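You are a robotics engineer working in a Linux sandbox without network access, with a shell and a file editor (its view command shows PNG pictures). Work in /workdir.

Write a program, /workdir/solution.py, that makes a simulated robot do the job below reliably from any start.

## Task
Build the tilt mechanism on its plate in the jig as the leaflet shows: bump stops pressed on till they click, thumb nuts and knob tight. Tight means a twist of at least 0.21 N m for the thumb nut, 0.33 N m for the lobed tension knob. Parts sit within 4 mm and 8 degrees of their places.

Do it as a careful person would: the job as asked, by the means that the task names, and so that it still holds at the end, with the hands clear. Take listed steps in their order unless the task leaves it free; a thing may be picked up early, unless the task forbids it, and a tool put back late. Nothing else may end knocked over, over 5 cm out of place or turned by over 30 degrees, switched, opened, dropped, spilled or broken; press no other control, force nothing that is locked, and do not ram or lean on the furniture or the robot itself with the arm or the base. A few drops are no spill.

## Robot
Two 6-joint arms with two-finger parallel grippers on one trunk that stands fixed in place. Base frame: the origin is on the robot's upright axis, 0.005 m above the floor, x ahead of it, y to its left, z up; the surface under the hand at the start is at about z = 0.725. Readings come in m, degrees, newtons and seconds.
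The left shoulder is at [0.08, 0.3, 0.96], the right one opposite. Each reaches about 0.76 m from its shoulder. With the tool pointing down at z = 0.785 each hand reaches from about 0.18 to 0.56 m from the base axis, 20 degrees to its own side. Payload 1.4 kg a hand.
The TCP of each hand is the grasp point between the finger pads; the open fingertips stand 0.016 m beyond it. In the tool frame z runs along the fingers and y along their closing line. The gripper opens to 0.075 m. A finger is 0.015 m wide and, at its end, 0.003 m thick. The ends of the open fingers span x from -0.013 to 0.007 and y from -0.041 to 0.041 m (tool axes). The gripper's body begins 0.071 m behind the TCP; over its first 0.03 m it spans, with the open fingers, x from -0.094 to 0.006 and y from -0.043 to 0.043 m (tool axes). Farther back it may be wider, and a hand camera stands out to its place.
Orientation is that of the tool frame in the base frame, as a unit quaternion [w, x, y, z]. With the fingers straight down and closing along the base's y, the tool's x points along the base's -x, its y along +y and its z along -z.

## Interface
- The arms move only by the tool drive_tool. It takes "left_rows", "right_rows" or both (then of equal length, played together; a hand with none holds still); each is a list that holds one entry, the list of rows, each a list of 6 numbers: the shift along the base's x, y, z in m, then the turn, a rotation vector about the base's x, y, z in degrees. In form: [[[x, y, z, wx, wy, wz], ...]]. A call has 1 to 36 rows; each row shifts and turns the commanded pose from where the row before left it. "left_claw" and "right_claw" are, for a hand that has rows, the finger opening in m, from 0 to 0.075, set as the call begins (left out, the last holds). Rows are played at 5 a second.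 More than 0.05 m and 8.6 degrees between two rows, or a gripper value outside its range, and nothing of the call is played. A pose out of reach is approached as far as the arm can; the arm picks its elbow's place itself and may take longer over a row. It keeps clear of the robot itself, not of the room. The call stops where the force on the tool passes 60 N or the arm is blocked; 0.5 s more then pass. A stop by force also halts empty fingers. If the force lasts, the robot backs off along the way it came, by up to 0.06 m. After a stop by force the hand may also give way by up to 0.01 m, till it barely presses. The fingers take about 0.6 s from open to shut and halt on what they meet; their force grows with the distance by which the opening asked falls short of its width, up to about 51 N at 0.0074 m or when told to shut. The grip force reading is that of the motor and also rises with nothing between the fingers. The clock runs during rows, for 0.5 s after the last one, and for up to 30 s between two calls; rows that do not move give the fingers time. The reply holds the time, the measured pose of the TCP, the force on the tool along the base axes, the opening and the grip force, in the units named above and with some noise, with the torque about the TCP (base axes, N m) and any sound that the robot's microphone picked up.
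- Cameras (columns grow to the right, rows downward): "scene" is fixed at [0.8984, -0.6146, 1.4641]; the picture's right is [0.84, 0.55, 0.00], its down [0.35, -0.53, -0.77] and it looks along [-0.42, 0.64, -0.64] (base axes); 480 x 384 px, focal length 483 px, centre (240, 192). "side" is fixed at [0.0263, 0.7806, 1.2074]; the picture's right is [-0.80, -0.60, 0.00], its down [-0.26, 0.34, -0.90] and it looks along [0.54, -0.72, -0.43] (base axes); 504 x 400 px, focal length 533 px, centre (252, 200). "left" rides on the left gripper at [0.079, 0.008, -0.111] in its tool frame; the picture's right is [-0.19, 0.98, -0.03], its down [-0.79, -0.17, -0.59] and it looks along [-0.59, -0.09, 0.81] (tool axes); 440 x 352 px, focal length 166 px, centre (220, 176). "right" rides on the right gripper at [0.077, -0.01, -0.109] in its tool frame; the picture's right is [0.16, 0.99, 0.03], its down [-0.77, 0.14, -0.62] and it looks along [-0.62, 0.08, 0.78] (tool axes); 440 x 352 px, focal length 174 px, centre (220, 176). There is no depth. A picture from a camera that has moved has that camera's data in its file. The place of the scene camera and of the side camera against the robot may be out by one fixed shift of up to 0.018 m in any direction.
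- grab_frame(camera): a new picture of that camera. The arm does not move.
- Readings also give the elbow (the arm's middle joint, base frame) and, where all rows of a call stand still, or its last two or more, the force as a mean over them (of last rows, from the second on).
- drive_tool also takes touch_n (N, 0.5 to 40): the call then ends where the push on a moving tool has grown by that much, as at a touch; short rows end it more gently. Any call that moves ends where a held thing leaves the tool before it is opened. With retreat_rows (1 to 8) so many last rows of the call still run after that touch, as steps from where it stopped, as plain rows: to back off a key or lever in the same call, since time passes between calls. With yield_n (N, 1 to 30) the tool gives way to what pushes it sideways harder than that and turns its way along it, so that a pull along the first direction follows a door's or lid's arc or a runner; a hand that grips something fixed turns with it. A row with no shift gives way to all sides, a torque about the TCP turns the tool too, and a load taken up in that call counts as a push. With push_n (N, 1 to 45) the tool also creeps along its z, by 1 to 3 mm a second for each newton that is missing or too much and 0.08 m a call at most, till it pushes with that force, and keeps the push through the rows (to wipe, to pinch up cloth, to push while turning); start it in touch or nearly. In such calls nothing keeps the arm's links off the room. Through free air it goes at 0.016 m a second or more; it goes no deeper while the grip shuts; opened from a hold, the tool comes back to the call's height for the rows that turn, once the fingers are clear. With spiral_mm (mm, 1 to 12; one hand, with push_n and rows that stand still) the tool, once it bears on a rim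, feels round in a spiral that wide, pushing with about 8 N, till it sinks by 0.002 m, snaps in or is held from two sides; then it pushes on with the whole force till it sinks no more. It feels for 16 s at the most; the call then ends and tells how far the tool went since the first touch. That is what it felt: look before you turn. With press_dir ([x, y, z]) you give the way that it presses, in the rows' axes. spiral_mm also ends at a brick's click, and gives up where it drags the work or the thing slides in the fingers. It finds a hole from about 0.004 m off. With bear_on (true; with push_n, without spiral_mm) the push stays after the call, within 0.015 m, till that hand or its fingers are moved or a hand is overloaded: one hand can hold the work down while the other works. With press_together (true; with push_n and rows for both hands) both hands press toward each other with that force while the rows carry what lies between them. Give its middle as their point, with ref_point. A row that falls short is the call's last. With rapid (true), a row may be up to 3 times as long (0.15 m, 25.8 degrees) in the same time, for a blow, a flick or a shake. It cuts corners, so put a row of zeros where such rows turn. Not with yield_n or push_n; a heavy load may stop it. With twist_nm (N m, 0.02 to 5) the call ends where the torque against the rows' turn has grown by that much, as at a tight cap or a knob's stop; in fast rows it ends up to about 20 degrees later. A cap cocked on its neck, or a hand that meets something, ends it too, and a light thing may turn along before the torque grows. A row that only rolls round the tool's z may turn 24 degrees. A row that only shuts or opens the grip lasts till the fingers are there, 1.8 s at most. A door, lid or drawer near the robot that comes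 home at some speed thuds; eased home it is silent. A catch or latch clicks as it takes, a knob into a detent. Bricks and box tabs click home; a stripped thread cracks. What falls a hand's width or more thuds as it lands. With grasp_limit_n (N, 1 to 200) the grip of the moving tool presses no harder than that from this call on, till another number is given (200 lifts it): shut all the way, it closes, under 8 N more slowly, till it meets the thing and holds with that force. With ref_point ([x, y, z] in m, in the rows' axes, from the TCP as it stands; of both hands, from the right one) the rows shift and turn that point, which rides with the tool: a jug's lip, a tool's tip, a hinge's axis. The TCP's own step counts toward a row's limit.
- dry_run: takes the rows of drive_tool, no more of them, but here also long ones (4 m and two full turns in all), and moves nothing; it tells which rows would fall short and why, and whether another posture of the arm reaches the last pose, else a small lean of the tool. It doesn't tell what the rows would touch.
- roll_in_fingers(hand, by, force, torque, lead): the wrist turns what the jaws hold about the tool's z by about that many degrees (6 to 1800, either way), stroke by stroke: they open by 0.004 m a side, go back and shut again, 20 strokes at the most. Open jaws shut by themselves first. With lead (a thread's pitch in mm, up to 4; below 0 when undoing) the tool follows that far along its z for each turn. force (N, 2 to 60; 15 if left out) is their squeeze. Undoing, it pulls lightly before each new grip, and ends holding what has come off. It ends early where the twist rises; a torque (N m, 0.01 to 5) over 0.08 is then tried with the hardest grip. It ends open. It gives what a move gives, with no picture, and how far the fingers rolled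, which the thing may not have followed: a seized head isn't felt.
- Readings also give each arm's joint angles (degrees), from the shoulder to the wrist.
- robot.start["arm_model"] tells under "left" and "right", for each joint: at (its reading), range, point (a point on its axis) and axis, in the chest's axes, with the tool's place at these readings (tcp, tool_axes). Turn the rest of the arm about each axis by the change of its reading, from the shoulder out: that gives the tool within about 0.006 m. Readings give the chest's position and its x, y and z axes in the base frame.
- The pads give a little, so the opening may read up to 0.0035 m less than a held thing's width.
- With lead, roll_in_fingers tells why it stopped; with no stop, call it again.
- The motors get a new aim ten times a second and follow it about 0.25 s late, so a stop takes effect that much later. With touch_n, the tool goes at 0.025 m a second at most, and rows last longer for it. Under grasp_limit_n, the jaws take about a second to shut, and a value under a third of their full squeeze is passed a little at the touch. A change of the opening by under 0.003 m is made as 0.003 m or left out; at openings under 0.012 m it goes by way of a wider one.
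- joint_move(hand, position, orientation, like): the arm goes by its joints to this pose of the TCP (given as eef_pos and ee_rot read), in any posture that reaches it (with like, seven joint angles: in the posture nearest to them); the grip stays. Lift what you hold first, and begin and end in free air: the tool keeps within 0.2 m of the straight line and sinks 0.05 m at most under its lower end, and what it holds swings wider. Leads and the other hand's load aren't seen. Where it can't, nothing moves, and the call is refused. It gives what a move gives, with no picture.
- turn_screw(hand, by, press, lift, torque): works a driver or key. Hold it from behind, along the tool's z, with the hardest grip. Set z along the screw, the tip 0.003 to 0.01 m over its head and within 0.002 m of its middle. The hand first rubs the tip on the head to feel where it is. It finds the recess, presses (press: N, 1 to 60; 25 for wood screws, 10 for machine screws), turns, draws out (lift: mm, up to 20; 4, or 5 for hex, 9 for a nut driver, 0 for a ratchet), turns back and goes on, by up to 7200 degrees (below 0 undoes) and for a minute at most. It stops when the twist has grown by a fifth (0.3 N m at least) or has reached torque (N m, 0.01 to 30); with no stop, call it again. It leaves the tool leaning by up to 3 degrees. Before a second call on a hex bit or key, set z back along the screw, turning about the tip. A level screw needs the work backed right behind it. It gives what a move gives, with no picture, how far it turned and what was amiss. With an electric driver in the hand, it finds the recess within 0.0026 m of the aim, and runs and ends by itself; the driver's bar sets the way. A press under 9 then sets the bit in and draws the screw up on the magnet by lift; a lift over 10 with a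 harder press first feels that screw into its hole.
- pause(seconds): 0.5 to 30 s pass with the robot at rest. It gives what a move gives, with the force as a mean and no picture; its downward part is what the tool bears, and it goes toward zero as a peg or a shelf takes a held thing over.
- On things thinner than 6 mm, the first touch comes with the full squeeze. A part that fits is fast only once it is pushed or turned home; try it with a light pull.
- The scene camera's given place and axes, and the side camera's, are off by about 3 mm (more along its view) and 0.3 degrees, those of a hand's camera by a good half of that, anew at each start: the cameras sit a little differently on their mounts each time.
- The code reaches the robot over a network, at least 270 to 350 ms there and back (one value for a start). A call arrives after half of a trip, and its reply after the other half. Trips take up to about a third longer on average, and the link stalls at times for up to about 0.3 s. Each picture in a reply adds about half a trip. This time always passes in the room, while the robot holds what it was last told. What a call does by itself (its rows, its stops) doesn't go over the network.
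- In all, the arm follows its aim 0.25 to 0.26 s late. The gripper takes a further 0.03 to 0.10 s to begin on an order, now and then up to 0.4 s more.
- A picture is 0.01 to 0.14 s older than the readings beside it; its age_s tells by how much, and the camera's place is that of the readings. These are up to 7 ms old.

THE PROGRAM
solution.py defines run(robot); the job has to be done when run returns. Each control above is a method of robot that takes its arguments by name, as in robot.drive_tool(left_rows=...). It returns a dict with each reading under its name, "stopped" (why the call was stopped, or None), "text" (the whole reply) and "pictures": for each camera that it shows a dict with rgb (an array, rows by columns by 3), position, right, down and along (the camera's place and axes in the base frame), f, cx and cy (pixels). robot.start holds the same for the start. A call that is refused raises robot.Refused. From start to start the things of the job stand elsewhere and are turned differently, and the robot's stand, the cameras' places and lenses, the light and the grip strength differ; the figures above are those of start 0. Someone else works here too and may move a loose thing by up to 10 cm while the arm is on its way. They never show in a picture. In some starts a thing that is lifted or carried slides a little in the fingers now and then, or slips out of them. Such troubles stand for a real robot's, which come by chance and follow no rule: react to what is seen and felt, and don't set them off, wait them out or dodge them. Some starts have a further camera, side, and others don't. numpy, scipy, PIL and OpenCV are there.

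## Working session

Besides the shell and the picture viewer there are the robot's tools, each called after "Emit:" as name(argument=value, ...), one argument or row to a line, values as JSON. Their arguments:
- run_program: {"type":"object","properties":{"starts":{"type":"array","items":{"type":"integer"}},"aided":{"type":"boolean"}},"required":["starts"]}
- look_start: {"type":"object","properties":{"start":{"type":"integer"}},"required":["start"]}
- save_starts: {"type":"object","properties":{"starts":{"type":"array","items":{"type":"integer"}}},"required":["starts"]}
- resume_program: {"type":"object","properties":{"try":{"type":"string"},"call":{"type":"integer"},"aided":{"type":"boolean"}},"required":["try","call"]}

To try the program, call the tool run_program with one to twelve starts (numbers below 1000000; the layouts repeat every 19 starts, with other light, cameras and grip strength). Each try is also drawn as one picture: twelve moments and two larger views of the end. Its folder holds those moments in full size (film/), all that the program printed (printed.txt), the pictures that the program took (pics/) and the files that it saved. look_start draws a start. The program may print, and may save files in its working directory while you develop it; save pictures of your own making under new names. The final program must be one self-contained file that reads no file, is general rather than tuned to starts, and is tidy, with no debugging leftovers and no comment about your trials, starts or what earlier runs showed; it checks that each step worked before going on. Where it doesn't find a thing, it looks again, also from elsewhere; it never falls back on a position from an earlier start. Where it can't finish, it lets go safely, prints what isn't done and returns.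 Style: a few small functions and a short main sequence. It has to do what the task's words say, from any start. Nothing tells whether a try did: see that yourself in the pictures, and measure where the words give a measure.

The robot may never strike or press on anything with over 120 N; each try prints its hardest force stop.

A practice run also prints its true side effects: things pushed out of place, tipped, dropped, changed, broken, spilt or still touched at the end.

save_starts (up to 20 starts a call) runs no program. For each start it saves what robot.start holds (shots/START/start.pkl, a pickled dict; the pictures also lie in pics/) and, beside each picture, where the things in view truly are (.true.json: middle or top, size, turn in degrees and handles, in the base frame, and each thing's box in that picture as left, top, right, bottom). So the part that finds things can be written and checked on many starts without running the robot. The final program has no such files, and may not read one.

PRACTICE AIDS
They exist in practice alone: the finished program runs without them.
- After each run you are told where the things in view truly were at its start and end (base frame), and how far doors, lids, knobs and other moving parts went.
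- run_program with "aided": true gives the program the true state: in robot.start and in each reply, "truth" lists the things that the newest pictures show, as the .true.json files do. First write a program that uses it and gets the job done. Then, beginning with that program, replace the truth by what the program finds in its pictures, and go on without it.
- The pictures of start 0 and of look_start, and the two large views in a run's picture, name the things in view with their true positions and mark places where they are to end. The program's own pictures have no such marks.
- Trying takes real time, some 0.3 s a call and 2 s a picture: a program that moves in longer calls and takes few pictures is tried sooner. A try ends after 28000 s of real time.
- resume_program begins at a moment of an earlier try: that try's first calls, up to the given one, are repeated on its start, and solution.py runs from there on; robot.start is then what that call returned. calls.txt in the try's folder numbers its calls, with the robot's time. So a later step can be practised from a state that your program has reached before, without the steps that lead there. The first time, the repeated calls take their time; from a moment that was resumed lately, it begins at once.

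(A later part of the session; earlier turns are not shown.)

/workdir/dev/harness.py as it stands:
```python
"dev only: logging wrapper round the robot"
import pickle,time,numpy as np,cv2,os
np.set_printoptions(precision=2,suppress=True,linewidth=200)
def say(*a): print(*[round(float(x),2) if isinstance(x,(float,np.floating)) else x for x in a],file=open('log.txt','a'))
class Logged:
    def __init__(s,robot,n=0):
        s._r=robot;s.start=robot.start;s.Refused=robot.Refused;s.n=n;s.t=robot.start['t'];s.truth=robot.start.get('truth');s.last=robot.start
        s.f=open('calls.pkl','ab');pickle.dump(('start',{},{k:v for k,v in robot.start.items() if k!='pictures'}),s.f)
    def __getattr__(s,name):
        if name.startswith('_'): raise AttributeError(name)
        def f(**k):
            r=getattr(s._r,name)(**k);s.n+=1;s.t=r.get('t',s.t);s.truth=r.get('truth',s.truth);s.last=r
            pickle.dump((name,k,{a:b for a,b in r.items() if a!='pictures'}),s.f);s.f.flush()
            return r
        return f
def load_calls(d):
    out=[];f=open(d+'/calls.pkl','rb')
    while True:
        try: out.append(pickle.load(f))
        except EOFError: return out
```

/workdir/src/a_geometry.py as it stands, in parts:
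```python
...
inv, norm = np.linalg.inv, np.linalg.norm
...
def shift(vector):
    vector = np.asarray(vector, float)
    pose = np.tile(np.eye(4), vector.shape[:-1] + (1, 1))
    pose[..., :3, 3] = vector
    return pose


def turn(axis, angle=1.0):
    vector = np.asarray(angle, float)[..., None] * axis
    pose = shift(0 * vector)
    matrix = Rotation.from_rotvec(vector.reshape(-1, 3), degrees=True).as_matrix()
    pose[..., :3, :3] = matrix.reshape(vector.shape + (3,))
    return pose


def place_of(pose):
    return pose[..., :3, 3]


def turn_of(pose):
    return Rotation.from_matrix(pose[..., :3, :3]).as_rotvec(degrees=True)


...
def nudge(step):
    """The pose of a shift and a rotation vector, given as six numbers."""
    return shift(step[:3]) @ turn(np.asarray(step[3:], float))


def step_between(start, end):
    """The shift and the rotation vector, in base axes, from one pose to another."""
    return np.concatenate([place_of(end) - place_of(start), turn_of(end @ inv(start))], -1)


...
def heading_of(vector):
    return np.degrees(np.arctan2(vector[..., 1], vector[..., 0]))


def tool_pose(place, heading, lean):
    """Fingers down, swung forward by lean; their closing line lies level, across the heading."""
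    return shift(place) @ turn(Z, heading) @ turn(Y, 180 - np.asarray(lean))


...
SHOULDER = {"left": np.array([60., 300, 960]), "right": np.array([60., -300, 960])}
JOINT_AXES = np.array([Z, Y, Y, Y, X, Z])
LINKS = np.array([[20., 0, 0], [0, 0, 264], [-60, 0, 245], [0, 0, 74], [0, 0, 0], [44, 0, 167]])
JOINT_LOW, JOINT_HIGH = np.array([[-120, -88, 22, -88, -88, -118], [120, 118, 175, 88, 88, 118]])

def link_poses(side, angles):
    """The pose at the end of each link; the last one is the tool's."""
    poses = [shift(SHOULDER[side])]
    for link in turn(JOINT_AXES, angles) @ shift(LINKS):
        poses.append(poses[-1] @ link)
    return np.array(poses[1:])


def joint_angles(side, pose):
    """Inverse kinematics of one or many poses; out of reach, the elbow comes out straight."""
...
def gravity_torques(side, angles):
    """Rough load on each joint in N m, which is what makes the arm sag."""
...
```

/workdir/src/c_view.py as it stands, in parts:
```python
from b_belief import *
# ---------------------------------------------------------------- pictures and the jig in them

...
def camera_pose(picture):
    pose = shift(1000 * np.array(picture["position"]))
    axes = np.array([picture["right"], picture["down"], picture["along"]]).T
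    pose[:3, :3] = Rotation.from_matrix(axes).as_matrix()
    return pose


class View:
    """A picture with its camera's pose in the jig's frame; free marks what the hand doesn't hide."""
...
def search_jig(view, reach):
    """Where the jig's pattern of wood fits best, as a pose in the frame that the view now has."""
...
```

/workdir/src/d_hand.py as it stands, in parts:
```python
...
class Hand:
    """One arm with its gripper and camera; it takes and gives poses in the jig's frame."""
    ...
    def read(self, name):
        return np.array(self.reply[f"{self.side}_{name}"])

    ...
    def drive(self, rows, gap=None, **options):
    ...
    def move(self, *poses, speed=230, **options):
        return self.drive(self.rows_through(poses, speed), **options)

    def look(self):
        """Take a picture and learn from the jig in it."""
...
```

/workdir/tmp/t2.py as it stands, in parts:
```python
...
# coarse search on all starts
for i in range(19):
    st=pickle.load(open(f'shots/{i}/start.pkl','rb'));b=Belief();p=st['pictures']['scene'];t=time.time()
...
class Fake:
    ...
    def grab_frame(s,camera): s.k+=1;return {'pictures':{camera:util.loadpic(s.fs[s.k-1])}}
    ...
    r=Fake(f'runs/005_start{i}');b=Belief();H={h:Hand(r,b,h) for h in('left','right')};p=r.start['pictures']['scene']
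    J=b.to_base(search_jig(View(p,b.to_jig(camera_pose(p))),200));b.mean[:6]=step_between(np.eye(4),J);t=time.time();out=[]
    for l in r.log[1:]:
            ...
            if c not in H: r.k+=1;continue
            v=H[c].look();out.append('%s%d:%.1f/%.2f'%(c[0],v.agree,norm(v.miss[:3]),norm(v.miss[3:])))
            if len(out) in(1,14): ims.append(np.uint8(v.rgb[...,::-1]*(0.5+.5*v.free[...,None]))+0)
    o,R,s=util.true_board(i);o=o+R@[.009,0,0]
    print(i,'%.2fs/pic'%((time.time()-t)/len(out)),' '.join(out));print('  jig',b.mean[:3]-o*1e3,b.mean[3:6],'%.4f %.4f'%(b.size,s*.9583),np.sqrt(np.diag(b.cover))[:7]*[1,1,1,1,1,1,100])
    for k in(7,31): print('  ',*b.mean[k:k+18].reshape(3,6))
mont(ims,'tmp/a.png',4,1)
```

```bash
cd /workdir && python - <<'E'
p='/workdir/src/a_geometry.py';s=open(p).read()
s=s.replace('''def link_poses(side, angles):
    """The pose at the end of each link; the last one is the tool's."""
    poses = [shift(SHOULDER[side])]
    for link in turn(JOINT_AXES, angles) @ shift(LINKS):''','''def link_poses(side, angles, base=np.eye(4), stretch=np.zeros(6)):
    """The pose at the end of each link; the last one is the tool's."""
    poses = [shift(SHOULDER[side]) @ base]
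    for link in turn(JOINT_AXES, angles) @ shift(LINKS + stretch[:, None] * Z):''')
open(p,'w').write(s)
E
cat > src/b_belief.py <<'E'
from a_geometry import *
# ---------------------------------------------------------------- what the robot believes

class Belief:
    """Kalman filter over the jig's pose and size and over the errors of both arms' readings.

    The work is described in the jig's frame: origin under the plate's middle on the board's top,
    lengths as designed. The state is the jig's x, y, z, heading and size, then ARM_DOUBT for each arm.
    """
    ARM_DOUBT = np.array([
        [3, 3, 3, 0.3, 0.9, 0.3],  # the shoulder's pose
        [1.5, 1.5, 1.5, 2.5, 2.5, 2.5],  # joint offsets
        [0, 0.1, 0.06, 0.4, 0.4, 0],  # sag for each N m
        [0, 1.5, 1.5, 1, 0, 1],  # link lengths
        [1.2, 1.2, 1.2, 0.12, 0.12, 0.12],  # the camera's seat
        [0.12, 0.1, 0.1, 0.08, 0.1, 0.1]])  # play
    ARM = {"left": 5, "right": 41}

    def __init__(self):
        self.mean = np.r_[520, 0, 740, 0, 0.95, np.zeros(72)]
        self.cover = np.diag(np.r_[20, 20, 10, 4, 0.03, self.ARM_DOUBT.ravel(), self.ARM_DOUBT.ravel()] ** 2)

    @property
    def size(self):
        return self.mean[4]

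    def to_base(self, pose):
        pose = pose.copy()
        pose[..., :3, 3] *= self.size
        return shift(self.mean[:3]) @ turn(Z, self.mean[3]) @ pose

    def to_jig(self, pose):
        pose = turn(Z, -self.mean[3]) @ shift(-self.mean[:3]) @ pose
        pose[..., :3, 3] /= self.size
        return pose

    def errors(self, side):
        return self.mean[self.ARM[side]:][:36].reshape(6, 6)

    def tool(self, side, reading):
        """Where in the jig's frame a tool is that reads this pose."""
        base, offset, sag, stretch, _, play = self.errors(side)
        angles = joint_angles(side, reading)
        bent = link_poses(side, angles + offset + sag * gravity_torques(side, angles) + play, nudge(base), stretch)
        return self.to_jig(bent[-1] @ inv(link_poses(side, angles)[-1]) @ reading)

    def reading(self, side, pose):
        """What the tool reads when it is at this pose in the jig's frame."""
        reading = wanted = self.to_base(pose)
        for _ in range(4):
            reading = reading @ inv(self.to_base(self.tool(side, reading))) @ wanted
        return reading

    def seat(self, side, mount):
        """The camera's pose on its tool."""
        pose = mount @ nudge(self.errors(side)[4])
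        pose[:3, 3] /= self.size
        return pose

    def expect(self, side, reading, mount):
        """The camera's pose in the jig's frame, and how it changes with the state."""
        pose, slope = self.tool(side, reading) @ self.seat(side, mount), np.zeros((6, len(self.mean)))
        for i in np.r_[0:5, self.ARM[side] + np.flatnonzero(self.ARM_DOUBT)]:
            self.mean[i] += 1e-4
            slope[:, i] = step_between(pose, self.tool(side, reading) @ self.seat(side, mount)) / 1e-4
            self.mean[i] -= 1e-4
        return pose, slope

    def learn(self, side, reading, mount, seen, weight):
        """Take in a camera pose found in a picture; weight is the picture's information on it."""
        prior = self.mean.copy()
        for _ in range(4):
            pose, slope = self.expect(side, reading, mount)
            miss = step_between(pose, seen)
            gain = self.cover @ slope.T @ inv(np.eye(6) + weight @ slope @ self.cover @ slope.T) @ weight
            self.mean = prior + gain @ (miss + slope @ (self.mean - prior))
            if norm(miss) < 4:
                break
        self.cover = self.cover - gain @ slope @ self.cover
        self.cover = (self.cover + self.cover.T) / 2

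    def moved(self, side, change):
        """The play of each joint is forgotten as far as the arm has moved."""
        play = np.arange(30, 36) + self.ARM[side]
        keep = np.ones(len(self.mean))
        keep[play] = np.exp(-0.1 - (np.abs(change) + np.abs(change).mean()) / 10)
        self.mean = self.mean * keep
        self.cover = self.cover * np.outer(keep, keep)
        self.cover[play, play] += (1 - keep[play] ** 2) * self.ARM_DOUBT[5] ** 2

    def doubt_jig(self, amount):
        """The jig lies loose on the table and may have slid by about this much."""
        self.cover[[0, 1, 3], [0, 1, 3]] += (amount * np.array([1, 1, 0.25])) ** 2
E
python - <<'E'
p='/workdir/tmp/t2.py';s=open(p).read()
s=s.replace("b.mean[:6]=step_between(np.eye(4),J)","b.mean[:4]=np.r_[place_of(J),turn_of(J)[2]]").replace("range(19)","range(1)")
s=s.replace("b.mean[3:6],","b.mean[3:4],").replace("[:7]*[1,1,1,1,1,1,100]","[:5]*[1,1,1,1,100]").replace("for k in(7,31): print('  ',*b.mean[k:k+18].reshape(3,6))","for k in H: print('  ',*b.errors(k)[:5].round(1))")
s=s.replace("out.append('%s%d:%.1f/%.2f'%(c[0],v.agree,norm(v.miss[:3]),norm(v.miss[3:])))","out.append('%.1f'%norm(v.miss[:3]+np.cross(np.radians(v.miss[3:]),place_of(H[c].pose-v.pose))))")
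open(p,'w').write(s)
E
OMP_NUM_THREADS=1 python tmp/t2.py
```

```text
0 [-9.44 -0.23  2.97] 0.0 | 0.06055569648742676
0 0.05s/pic 23.5 9.7 6.5 1.9 1.4 2.1 3.4 1.9 2.3 3.2 1.4 1.8 2.6 1.6 0.3 1.2 17.1 6.0 2.4 1.1 0.4 1.0 1.0 1.2 1.8 1.5 1.5 1.4
  jig [-4.88  8.84  2.05] [4.84] 0.9927 0.9828 [2.49 3.78 2.44 0.37 0.26]
   [ 1.2  1.5  0.9 -0.2 -0.5  0. ] [ 1.   1.2 -3.3  5.4 -0.7 -2.4] [0.  0.1 0.  0.7 0.2 0. ] [ 0.  -4.5  0.5 -0.4  0.  -0.1] [-0.7  0.7  0.3  0.  -0.  -0. ]
   [-1.3 -1.7 -0.9  0.2 -0.8  0.1] [ 1.5 -0.9  0.6 -0.   2.7  2.3] [0.  0.1 0.  0.3 0.4 0. ] [0.  1.3 1.4 0.6 0.  1.1] [-0.4 -0.7  1.4  0.1 -0.  -0. ]
3 0.05s/pic 12.5 3.3 2.5 2.8 2.2 2.5 0.6 0.5 1.2 1.7 0.5 0.7 1.1 1.8 0.6 0.6 6.4 2.0 1.9 0.6 1.2 1.0 0.6 1.0 1.4 1.8 2.0 0.4
  jig [-1.54  5.74  4.09] [-1.63] 0.9780 0.9776 [2.43 3.7  2.44 0.39 0.25]
   [-0.3  2.  -0.3 -0.  -1.2 -0. ] [-0.3  0.   0.1  0.8 -1.   1.5] [0.  0.1 0.  0.2 0.2 0. ] [ 0.  -0.3  0.1 -0.3  0.  -0.1] [ 1.2  0.8  0.4 -0.   0.  -0. ]
   [ 0.5 -2.   0.5 -0.2 -1.5 -0. ] [-0.5  0.5  0.4  1.1 -2.   2.8] [0.  0.  0.  0.4 0.2 0. ] [ 0.   0.1 -0.2 -0.3  0.  -0.3] [ 0.   0.1 -0.5  0.1  0.1  0.1]
7 0.05s/pic 20.5 6.5 3.2 1.4 2.1 2.2 1.0 1.0 2.0 1.7 1.7 1.4 11.4 4.7 1.3 1.6 3.0 1.6 1.1 1.1 2.2 2.3 0.8 1.9
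  jig [-0.32 -5.56  2.52] [-7.17] 0.9406 0.9333 [2.54 3.71 2.55 0.39 0.26]
   [-1.5 -1.4  1.9  0.  -1.6 -0. ] [-0.8  0.6  0.2 -2.   0.2  5.4] [0.  0.1 0.  0.3 0.  0. ] [ 0.   1.1  0.7 -0.   0.  -0. ] [ 1.   1.1  0.7 -0.  -0.  -0. ]
   [ 1.7  1.7 -1.4 -0.4 -1.  -0.1] [-1.7  1.  -0.2  2.  -1.2 -1.5] [ 0.   0.  -0.   0.2  0.1  0. ] [ 0.  -0.1  0.7  0.2  0.   0.2] [-1.7  0.8  0.8  0.1  0.   0.1]
9 0.05s/pic 7.0 4.7 1.6 2.2 3.1 1.7 1.9 1.1 1.2 3.3 2.2 1.7 0.3 0.9 6.2 2.3 2.5 6.9 3.4 2.8 3.2 9.6 6.8 3.0 4.3 1.7 3.0 4.3
  jig [  2.83 -13.1    4.01] [2.91] 0.9315 0.9228 [2.46 3.77 2.51 0.38 0.24]
   [-0.9  3.3  1.7  0.3 -1.3 -0. ] [-0.9  0.   0.1 -1.9  2.5 -2.1] [0.  0.1 0.  0.2 0.3 0. ] [ 0.   1.3  0.9  0.7  0.  -0.1] [-0.8 -0.7 -0.8  0.1 -0.1 -0. ]
   [ 1.  -3.3 -2.6 -0.1 -1.2 -0. ] [-0.6  1.5 -3.4  5.8 -0.  -3.6] [0.  0.1 0.  0.7 0.1 0. ] [ 0.  -4.   0.3  0.2  0.   0.6] [ 0.3  1.4  2.1 -0.1  0.1  0.1]
13 0.05s/pic 13.2 1.9 1.4 2.4 2.3 2.2 0.6 0.6 2.6 0.8 0.8 1.3 1.3 0.7 3.0 2.8 1.2 0.5 2.4 1.0 0.6 1.0 0.5 1.8 1.0 0.7
  jig [ 3.97 -2.37  2.04] [0.47] 0.9644 0.9619 [2.55 3.92 2.5  0.39 0.26]
   [-0.8 -1.3  0.9  0.  -0.6 -0. ] [-1.  -0.3  0.2 -1.9 -0.9  3.8] [0.  0.1 0.  0.4 0.  0. ] [ 0.  -0.1  0.1 -0.1  0.  -0. ] [-0.2 -0.2 -0.2  0.1  0.   0. ]
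   [ 0.5  1.2 -0.8 -0.  -1.1 -0. ] [-1.   0.1  0.4 -0.  -1.3 -3.1] [0.  0.1 0.  0.2 0.1 0. ] [0.  0.1 0.5 0.2 0.  0.2] [ 0.1  0.3  0.5  0.  -0.  -0. ]
16 0.05s/pic 22.2 3.3 1.2 1.1 3.7 3.5 0.8 0.5 1.3 1.4 1.8 0.9 0.5 15.3 0.8 1.3 0.6 1.6 1.1 1.0 0.9 1.3 2.1 1.2 0.5
  jig [0.65 1.13 2.63] [-0.01] 0.9405 0.9385 [2.53 3.74 2.55 0.39 0.26]
   [ 0.4 -0.9  0.5 -0.  -1.7 -0. ] [-0.1  0.1  0.7 -0.6 -0.4  0. ] [0.  0.1 0.  0.3 0.  0. ] [ 0.   0.  -0.3 -0.5  0.  -0.6] [ 0.3  0.  -1.1 -0.   0.  -0. ]
   [-0.7  0.5 -0.6  0.  -0.9  0. ] [ 0.3  0.3  0.3 -0.3  1.1 -1.7] [ 0.   0.   0.  -0.   0.1  0. ] [0.  0.2 0.6 0.4 0.  0.4] [1.3 0.3 0.8 0.  0.1 0. ]
```

```bash
cd /workdir && sed -i 's/b.mean\[:6\]=step_between(np.eye(4),J)/b.mean[:4]=np.r_[place_of(J),turn_of(J)[2]]/' tmp/t3.py && OMP_NUM_THREADS=1 python tmp/t3.py; cat > tmp/t5.py <<'E'
import sys,pickle,time,glob;sys.path[:0]=['/workdir/src','/workdir/dev','/workdir']
from d_hand import *
import util
np.set_printoptions(precision=1,suppress=True,linewidth=200)
D=pickle.load(open('tmp/obs.pkl','rb'))
for i,h in((9,'right'),(0,'left'),(3,'right')):
    obs,mean,st=D[i];b=Belief();b.mean=mean.copy();b.mean[4]=st;b.mean[2]-=2.5
    for o in obs:
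        if o['side']!=h or o['n']<90: continue
        T=b.to_base(o['seen'])@inv(o['mount']);q=joint_angles(h,o['reading']);d=step_between(o['reading'],T);Rz=turn(Z,-q[0])[:3,:3]
        print(i,q.round(),'dq',joint_angles(h,T)-q,'dp',Rz@d[:3],'dw',Rz@d[3:],'g',gravity_torques(h,q)[1:5])
E
OMP_NUM_THREADS=1 python tmp/t5.py
```

```text
9 [-20.  21.  94.  65.  -0.   0.] dq [-0.7  2.2 -1.4  2.8 -0.5 -2.8] dp [-6.1 -4.4 -3.9] dw [0.6 3.5 2.1] g [7.6 4.7 0.  0. ]
9 [-14.  54.  38.  83.  -0.   0.] dq [-0.5  2.3 -1.7  4.  -0.3 -3.5] dp [-12.7  -6.   -8.4] dw [0.1 4.5 3. ] g [11.5  4.8  0.1  0. ]
9 [  3.  65.  38.  78.  -0. -46.] dq [-0.3  2.4 -2.1  4.7  0.  -3.5] dp [-14.6  -4.5  -7.6] dw [0.2 5.  3.2] g [12.2  4.8 -0.   0. ]
9 [ 6. 44. 83. 54.  0. -1.] dq [-1.7  2.9 -3.9  4.9  0.2 -3.9] dp [ -5.3 -14.8  -1.6] dw [-0.   3.9  2.2] g [10.1  4.4 -0.  -0. ]
9 [16. 59. 33. 73.  0.  1.] dq [-0.4  0.8  1.5  2.8  0.3 -3.8] dp [-17.7  -6.9 -13.4] dw [-1.1  5.   3.2] g [12.1  5.1  0.4 -0. ]
9 [26. 59. 39. 58. -0.  0.] dq [-0.7  2.5 -2.1  4.8  0.5 -3.9] dp [-15.9 -10.6 -15.4] dw [-1.8  5.2  2.8] g [12.4  5.4  0.6  0. ]
9 [ 24.  60.  37.  69. -14. -44.] dq [-0.2  1.6 -0.4  4.1  0.5 -3.7] dp [-16.   -4.9 -13.3] dw [-1.3  4.3  3.2] g [12.2  5.1  0.4  0.1]
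9 [26. 59. 38. 68. 14. 44.] dq [-1.   1.5 -0.2  3.5  0.2 -4.3] dp [-18.8 -11.9 -13. ] dw [-1.1  5.8  3.1] g [12.2  5.1  0.4 -0.1]
9 [17. 62. 41. 63.  0.  0.] dq [-0.5  2.5 -2.4  4.9  0.3 -3.9] dp [-16.3  -7.9 -11.1] dw [-1.   5.1  3.3] g [12.4  5.2  0.4 -0. ]
9 [32. 52. 43. 81. -0. -0.] dq [-1.1  2.5 -2.   4.2  0.6 -4. ] dp [-12.9 -13.4  -8.2] dw [-0.7  4.7  2.8] g [11.3  4.8  0.1  0. ]
0 [20. 30. 80. 70.  0.  0.] dq [ 0.2  2.1 -1.8  3.4 -0.1 -2.8] dp [-7.  -0.3 -2.7] dw [0.2 3.6 3. ] g [ 8.9  4.8  0.  -0. ]
0 [16. 52. 43. 79.  0. -0.] dq [ 0.9  1.7 -1.6  4.  -0.3 -2.7] dp [-12.8   5.5  -5. ] dw [0.  4.2 3.6] g [11.3  4.9  0.2 -0. ]
0 [ 8. 61. 53. 66.  0. 46.] dq [ 0.6  1.6 -1.8  4.1 -0.4 -2.8] dp [-14.2   4.7  -2.4] dw [0.5 3.8 3.5] g [11.9  4.7 -0.  -0. ]
0 [-1. 67. 39. 72. -0. -0.] dq [ 1.1  1.1 -0.7  3.8 -0.5 -2.6] dp [-16.2   8.6  -3.2] dw [0.5 4.3 3.7] g [12.4  4.8  0.1  0. ]
0 [-4. 48. 79. 54.  0.  0.] dq [ 0.9  2.2 -3.1  4.5 -0.6 -2.4] dp [-7.   6.4 -0.7] dw [0.7 3.6 3.3] g [10.5  4.4 -0.  -0. ]
0 [-18.  46.  75.  58.   0.  -0.] dq [ 1.2  2.2 -3.   4.5 -0.8 -2.1] dp [-7.6  8.8 -0.8] dw [0.8 3.7 3.3] g [10.5  4.6  0.  -0. ]
0 [-15.  58.  36.  72.  -0.   0.] dq [ 0.8  0.4  0.6  3.3 -0.7 -2.6] dp [-16.8   7.1  -6.5] dw [0.1 4.3 3.5] g [12.   5.1  0.4  0. ]
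0 [-25.  61.  36.  62.   0.  -0.] dq [ 1.1  0.8  0.   3.7 -0.7 -2.6] dp [-17.1  10.1  -9.6] dw [-0.2  4.5  3.7] g [12.5  5.3  0.6 -0. ]
0 [-27.  58.  40.  66. -16. -44.] dq [ 1.3  1.4 -1.4  4.2 -0.5 -2.1] dp [-13.9  12.5  -7.3] dw [-0.   3.6  3.4] g [12.1  5.2  0.4  0.1]
0 [-23.  61.  35.  72.  12.  44.] dq [ 0.8  0.   1.3  3.1 -1.  -2.7] dp [-19.6   8.1  -7.2] dw [0.5 5.  3.5] g [12.2  5.1  0.3 -0.1]
0 [-19.  65.  40.  60.   0.   0.] dq [ 0.9  1.1 -0.7  4.  -0.7 -2.4] dp [-16.4   8.1  -6.7] dw [0.1 4.3 3.4] g [12.6  5.2  0.4 -0. ]
0 [-18.  65.  38.  55.  -8. -19.] dq [ 1.1  1.4 -1.4  4.7 -0.4 -2.3] dp [-16.5  10.1  -8.9] dw [-0.5  4.3  3.4] g [12.8  5.4  0.6  0.1]
0 [-31.  53.  41.  83.  -0.  -1.] dq [ 1.   1.9 -2.1  4.3 -1.  -2.5] dp [-12.2   8.8  -2.9] dw [0.9 4.  3.5] g [11.4  4.8  0.1  0. ]
3 [-4. 17. 99. 64. -0.  0.] dq [-0.8 -0.6  0.5  1.  -1.9  2.7] dp [-6.2  3.5  2.2] dw [ 1.9  0.9 -3.5] g [7.  4.7 0.  0. ]
3 [-3. 51. 44. 83.  0. -0.] dq [-0.8 -0.3  0.3  1.1 -1.9  2.7] dp [-5.3  1.8  1.9] dw [ 2.   1.1 -3.4] g [11.1  4.8  0.1 -0. ]
3 [ 4. 64. 38. 60. -0.  0.] dq [-0.8 -0.7  1.3  0.7 -2.   2.4] dp [-6.9  0.1 -0. ] dw [ 2.6  1.3 -2.6] g [12.6  5.3  0.5  0. ]
3 [ 13.  67.  34.  78.  -2. -46.] dq [-0.8  0.1 -0.3  1.6 -1.4  2.7] dp [-7.5 -0.8  0.5] dw [ 1.4  1.5 -3.4] g [12.3  4.8  0.   0. ]
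3 [19. 48. 74. 58.  1. -0.] dq [-0.9 -0.2  0.4  1.3 -1.4  2.6] dp [-6.7 -0.3  1.3] dw [ 1.3  1.4 -3.5] g [10.6  4.5 -0.  -0. ]
3 [25. 56. 40. 62.  0.  0.] dq [-0.6 -0.1  0.3  1.6 -1.1  2.6] dp [-7.8 -0.2 -1.8] dw [ 2.   1.8 -2.6] g [12.1  5.3  0.6 -0. ]
3 [34. 61. 38. 47.  0.  0.] dq [-0.6 -0.4  1.2  1.3 -1.2  2.2] dp [-8.7 -1.  -5.1] dw [ 2.2  2.  -1.8] g [12.8  5.6  0.8 -0. ]
3 [ 29.  63.  35.  59. -25. -44.] dq [-0.5  0.   0.3  1.8 -1.   2.2] dp [-9.5 -0.9 -2.8] dw [ 1.7  3.1 -2. ] g [12.6  5.4  0.6  0.2]
3 [37. 60. 40. 56. 24. 44.] dq [-0.5 -0.7  2.1  0.1 -1.3  2.4] dp [-6.1 -0.4 -6.2] dw [ 2.1  0.6 -2. ] g [12.5  5.4  0.6 -0.2]
3 [26. 66. 34. 59.  1.  0.] dq [-0.5 -0.5  1.3  0.9 -1.2  2.5] dp [-8.   1.  -2.7] dw [ 2.   1.7 -2.4] g [12.8  5.3  0.5 -0. ]
3 [41. 54. 40. 71. -0. -0.] dq [-0.4  0.2  0.2  1.7 -0.9  2.7] dp [-8.   1.3 -2.8] dw [ 1.5  2.1 -2.8] g [11.7  5.1  0.4  0. ]
```

```bash
cd /workdir && sed -i 's/\[0, 1.5, 1.5, 1, 0, 1\],/[0, 2.5, 2.5, 1, 0, 1],/' src/b_belief.py
cat > dev/exp.py <<'E'
import sys;sys.path[:0]=['/workdir/src','/workdir/dev']
from d_hand import *
from harness import *
def slack(hand,pose):
    q=joint_angles(hand.side,hand.belief.to_base(pose));return np.minimum(q-JOINT_LOW,JOINT_HIGH-q).min(-1)
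def outward(hand,p):
    return heading_of(np.array(p,float)-place_of(hand.belief.to_jig(shift(SHOULDER[hand.side]))))
def gaze(hand,target,dist,swing=0,lean0=0):
    for lean in range(lean0,60,5):
        T=tool_pose(target,outward(hand,target)+swing,lean)@shift(-np.array([79,0,-110])-dist*np.array([-.31,0,.95]))
        if slack(hand,T)>12: break
    return T
def park(hand):
    sg=1 if hand.side=='left' else -1
    return hand.belief.to_jig(tool_pose([300,410*sg,940],20*sg,5))
def setup(robot):
    robot=Logged(robot);b=Belief();H={h:Hand(robot,b,h) for h in('left','right')};p=robot.start['pictures']['scene']
    J=b.to_base(search_jig(View(p,b.to_jig(camera_pose(p))),200));b.mean[:4]=np.r_[place_of(J),turn_of(J)[2]]
    return robot,b,H
def calib(h):
    sg=1 if h.side=='left' else -1
    for t,d,sw in(((-40,250,0),300,0),((-60,150,0),260,40),((-120,330,0),230,-40),((60,250,0),260,0),((-40,30,0),270,-30),((-40,30,0),270,35),((-130,120,0),270,0)):
        h.move(gaze(h,np.array(t)*[1,sg,1],d,sw*sg));v=h.look();say('calib',h.side,v.agree,v.miss)
def which(): return int(os.getcwd().split('start')[-1])
def rep(h,tag,T=None):
    say(tag,'n%d t%.1f'%(h.robot.n,h.robot.t),'at',place_of(h.pose),'' if T is None else step_between(T,h.pose),'F',h.read('force'),'M',h.read('ft_torque'),'gap %.1f'%h.gap,'gf',h.read('grip_force'),h.reply['stopped'] or '',[l for l in h.reply['text'].split('\n') if not l.startswith(('left_','right_','t:','chest'))])
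def rel(h,d,w=(0,0,0),n=1,still=0,**k): return h.drive([np.r_[np.array(d)/1e3,w]/n]*n+[np.zeros(6)]*still,**k)
E
cat > solution.py <<'E'
import sys;sys.path.insert(0,'/workdir/dev')
from exp import *
def run(robot):
    robot,b,H=setup(robot);L,R=H['left'],H['right'];k=which()
    R.move(park(R));calib(L)
    if k==3:
        for tgt,hd,ln in(((-28,88,75),-25,20),((-100,120,40),-25,5),((-28,88,75),-25,20),((28,88,75),-25,30),((-200,250,40),60,0)):
            T=tool_pose(tgt,hd,ln);L.move(shift([0,0,60])@T,T);say('slack',slack(L,T))
            for i in range(4):
                v=L.look();rep(L,'fine',T);L.move(T)
        for p,ln in(((-200,200),0),((-100,30),15)):
            z0=-12 if p[0]<-130 else 0
            T=tool_pose((*p,z0+30),-20,ln);L.move(shift([0,0,100])@L.pose,shift([0,0,100])@T,T,gap=0);L.look();L.move(T);rep(L,'hover',T)
            for i in range(10): rel(L,(0,0,-3),still=2);rep(L,'down')
            L.look();rep(L,'seen')
            for i in range(5): rel(L,(0,0,6),still=2);rep(L,'up')
            rel(L,(0,0,-30),n=6,touch_n=4);rep(L,'touch');rel(L,(0,0,0),n=3);rep(L,'still');rel(L,(0,0,15),still=2);rep(L,'up')
    if k==1:
        T=tool_pose((-100,240,90),-5,65);L.move(T,gap=0);L.look();L.move(T);rep(L,'hover',T);robot.grab_frame(camera='scene')
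        rel(L,(0,0,-75),n=15,touch_n=5);L.look();rep(L,'touch');say('cam',place_of(L.pose@b.seat('left',L.mount)));robot.grab_frame(camera='scene');rel(L,(0,0,120),n=4)
        L.move(park(L));calib(R);R.move(park(R))
        for hd,gap in((0,75),(-60,75),(-90,20)):
            T=tool_pose((-170,60,130),hd,0);L.move(T,gap=gap);L.look()
            R.move(tool_pose((-170,-60,190),90,55));v=R.look();pickle.dump((v,L.pose,L.gap,b.size,b.seat('left',L.mount)),open('shape%d.pkl'%hd,'wb'))
    if k in(0,9):
        for ln in range(5,45,5):
            T=tool_pose((-30,4,5),0,ln)@shift([-4,0,-17])
            if slack(L,T)>8: break
        say('lean',ln);P=T@shift([0,0,-45]);L.move(shift([0,0,90])@P,P,gap=48);L.look();L.move(P);L.look();rep(L,'pre',P);L.move(T,speed=80);L.look();rep(L,'at',T);L.move(T);rep(L,'at',T)
        rel(L,(0,0,0),n=3,gap=0);rep(L,'shut');robot.grab_frame(camera='scene')
        for i in range(6):
            rel(L,(-20,0,0),n=5);rep(L,'pull');b.doubt_jig(15);v=L.look();say(v.agree,v.miss,b.mean[:5])
        rel(L,(0,0,0),n=2,gap=48);rel(L,(-20,0,100),n=4);b.doubt_jig(3);L.look();say(b.mean[:5]);L.move(park(L));robot.pause(seconds=5)
E
```

```text
(no output)
```

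Emit:
run_program(
  starts=[3,1,0],
)

```text
start 3: the program ran to its end; ended at 132 s after 104 calls; force stops 0; side effects: none; picture: runs/007_start3/film.png
truly, at the start (base frame, m): saddle bush middle [0.481, 0.227, 0.746], turned -160.0 degrees; saddle bush middle [0.403, 0.153, 0.746], turned 166.0 degrees; pivot pin middle [0.481, 0.326, 0.753], turned 88.0 degrees; small spring middle [0.683, 0.346, 0.742], turned -148.0 degrees; height lever rod middle [0.549, 0.381, 0.753], turned -92.0 degrees; spacer sleeve middle [0.672, 0.288, 0.749], turned 96.0 degrees; spacer sleeve middle [0.553, 0.236, 0.749], turned 38.0 degrees; spacer sleeve middle [0.638, 0.173, 0.749], turned -70.0 degrees; spacer sleeve middle [0.634, 0.082, 0.749], turned -102.0 degrees; mechanism cover middle [0.508, -0.223, 0.761], turned 88.0 degrees; tension spring middle [0.67, -0.126, 0.754], turned 106.0 degrees; thrust disc middle [0.594, -0.196, 0.745], turned -92.0 degrees; bump stop middle [0.377, 0.197, 0.733], turned -169.0 degrees; bump stop middle [0.422, 0.261, 0.743], turned 134.0 degrees; thumb nut middle [0.4, 0.004, 0.741], turned 102.0 degrees; thumb nut middle [0.38, -0.127, 0.729], turned -12.0 degrees
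truly, at the end (base frame, m): saddle bush middle [0.481, 0.227, 0.746], turned -160.0 degrees; saddle bush middle [0.403, 0.153, 0.746], turned 166.0 degrees; pivot pin middle [0.481, 0.326, 0.753], turned 88.0 degrees; small spring middle [0.683, 0.346, 0.742], turned -148.0 degrees; height lever rod middle [0.549, 0.381, 0.753], turned -92.0 degrees; spacer sleeve middle [0.673, 0.288, 0.749], turned 96.0 degrees; spacer sleeve middle [0.553, 0.235, 0.749], turned 38.0 degrees; spacer sleeve middle [0.638, 0.173, 0.749], turned -70.0 degrees; spacer sleeve middle [0.634, 0.082, 0.749], turned -102.0 degrees; mechanism cover middle [0.508, -0.223, 0.761], turned 88.0 degrees; tension spring middle [0.67, -0.126, 0.754], turned 106.0 degrees; thrust disc middle [0.594, -0.196, 0.745], turned -92.0 degrees; bump stop middle [0.377, 0.197, 0.733], turned -169.0 degrees; bump stop middle [0.419, 0.259, 0.742], turned -152.0 degrees; thumb nut middle [0.4, 0.004, 0.741], turned 102.0 degrees; thumb nut middle [0.38, -0.127, 0.729], turned -12.0 degrees

start 1: the program ran to its end; ended at 82 s after 51 calls; force stops 0; side effects: none; picture: runs/007_start1/film.png
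truly, at the start (base frame, m): saddle bush middle [0.549, 0.166, 0.752], turned 137.0 degrees; saddle bush middle [0.423, 0.182, 0.752], turned -71.0 degrees; pivot pin middle [0.481, 0.292, 0.759], turned 94.0 degrees; small spring middle [0.567, 0.196, 0.749], turned -120.0 degrees; height lever rod middle [0.541, 0.35, 0.759], turned -86.0 degrees; spacer sleeve middle [0.492, 0.203, 0.756], turned -3.0 degrees; spacer sleeve middle [0.5, 0.159, 0.756], turned -175.0 degrees; spacer sleeve middle [0.692, 0.024, 0.756], turned -56.0 degrees; spacer sleeve middle [0.704, -0.084, 0.756], turned -104.0 degrees; mechanism cover middle [0.552, -0.248, 0.767], turned 92.0 degrees; tension spring middle [0.649, 0.051, 0.76], turned -95.0 degrees; thrust disc middle [0.635, -0.196, 0.751], turned -86.0 degrees; bump stop middle [0.647, 0.311, 0.749], turned -69.0 degrees; bump stop middle [0.54, 0.266, 0.749], turned -106.0 degrees; thumb nut middle [0.438, -0.177, 0.748], turned 10.0 degrees; thumb nut middle [0.46, -0.147, 0.748], turned 126.0 degrees
truly, at the end (base frame, m): saddle bush middle [0.549, 0.166, 0.752], turned 137.0 degrees; saddle bush middle [0.423, 0.182, 0.752], turned -71.0 degrees; pivot pin middle [0.481, 0.292, 0.759], turned 94.0 degrees; small spring middle [0.567, 0.196, 0.749], turned -120.0 degrees; height lever rod middle [0.541, 0.35, 0.759], turned -86.0 degrees; spacer sleeve middle [0.492, 0.203, 0.756], turned -3.0 degrees; spacer sleeve middle [0.5, 0.159, 0.756], turned -175.0 degrees; spacer sleeve middle [0.692, 0.024, 0.756], turned -56.0 degrees; spacer sleeve middle [0.704, -0.084, 0.756], turned -104.0 degrees; mechanism cover middle [0.552, -0.248, 0.767], turned 92.0 degrees; tension spring middle [0.649, 0.051, 0.76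], turned -95.0 degrees; thrust disc middle [0.635, -0.196, 0.751], turned -86.0 degrees; bump stop middle [0.647, 0.311, 0.749], turned -69.0 degrees; bump stop middle [0.54, 0.266, 0.749], turned -106.0 degrees; thumb nut middle [0.438, -0.177, 0.748], turned 10.0 degrees; thumb nut middle [0.46, -0.147, 0.748], turned 126.0 degrees

start 0: the program ran to its end; ended at 67 s after 41 calls; force stops 0; side effects: none; picture: runs/007_start0/film.png
truly, at the start (base frame, m): saddle bush middle [0.404, 0.287, 0.736], turned 99.0 degrees; saddle bush middle [0.613, 0.298, 0.748], turned 118.0 degrees; pivot pin middle [0.484, 0.367, 0.756], turned -86.0 degrees; small spring middle [0.414, 0.116, 0.733], turned 56.0 degrees; height lever rod middle [0.547, 0.428, 0.756], turned -86.0 degrees; spacer sleeve middle [0.539, 0.275, 0.752], turned 7.0 degrees; spacer sleeve middle [0.512, 0.227, 0.752], turned 34.0 degrees; spacer sleeve middle [0.614, 0.24, 0.752], turned 105.0 degrees; spacer sleeve middle [0.662, 0.148, 0.752], turned 53.0 degrees; mechanism cover middle [0.562, -0.205, 0.764], turned 79.0 degrees; tension spring middle [0.713, -0.093, 0.757], turned 16.0 degrees; thrust disc middle [0.65, -0.146, 0.747], turned -86.0 degrees; bump stop middle [0.483, 0.219, 0.745], turned -157.0 degrees; bump stop middle [0.431, 0.075, 0.745], turned -132.0 degrees; thumb nut middle [0.431, -0.151, 0.732], turned -64.0 degrees; thumb nut middle [0.444, -0.073, 0.744], turned 139.0 degrees
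truly, at the end (base frame, m): saddle bush middle [0.321, 0.287, 0.736], turned 96.0 degrees; saddle bush middle [0.531, 0.283, 0.748], turned 120.0 degrees; pivot pin middle [0.4, 0.348, 0.756], turned -84.0 degrees; small spring middle [0.337, 0.117, 0.733], turned -166.0 degrees; height lever rod middle [0.461, 0.412, 0.756], turned -84.0 degrees; spacer sleeve middle [0.458, 0.258, 0.752], turned 9.0 degrees; spacer sleeve middle [0.431, 0.21, 0.752], turned 35.0 degrees; spacer sleeve middle [0.533, 0.225, 0.752], turned 107.0 degrees; spacer sleeve middle [0.583, 0.135, 0.752], turned 55.0 degrees; mechanism cover middle [0.493, -0.221, 0.764], turned 81.0 degrees; tension spring middle [0.641, -0.105, 0.757], turned 18.0 degrees; thrust disc middle [0.579, -0.159, 0.747], turned -84.0 degrees; bump stop middle [0.399, 0.199, 0.745], turned -148.0 degrees; bump stop middle [0.327, 0.058, 0.733], turned 8.0 degrees; thumb nut middle [0.359, -0.146, 0.732], turned -62.0 degrees; thumb nut middle [0.372, -0.092, 0.744], turned 141.0 degrees
```

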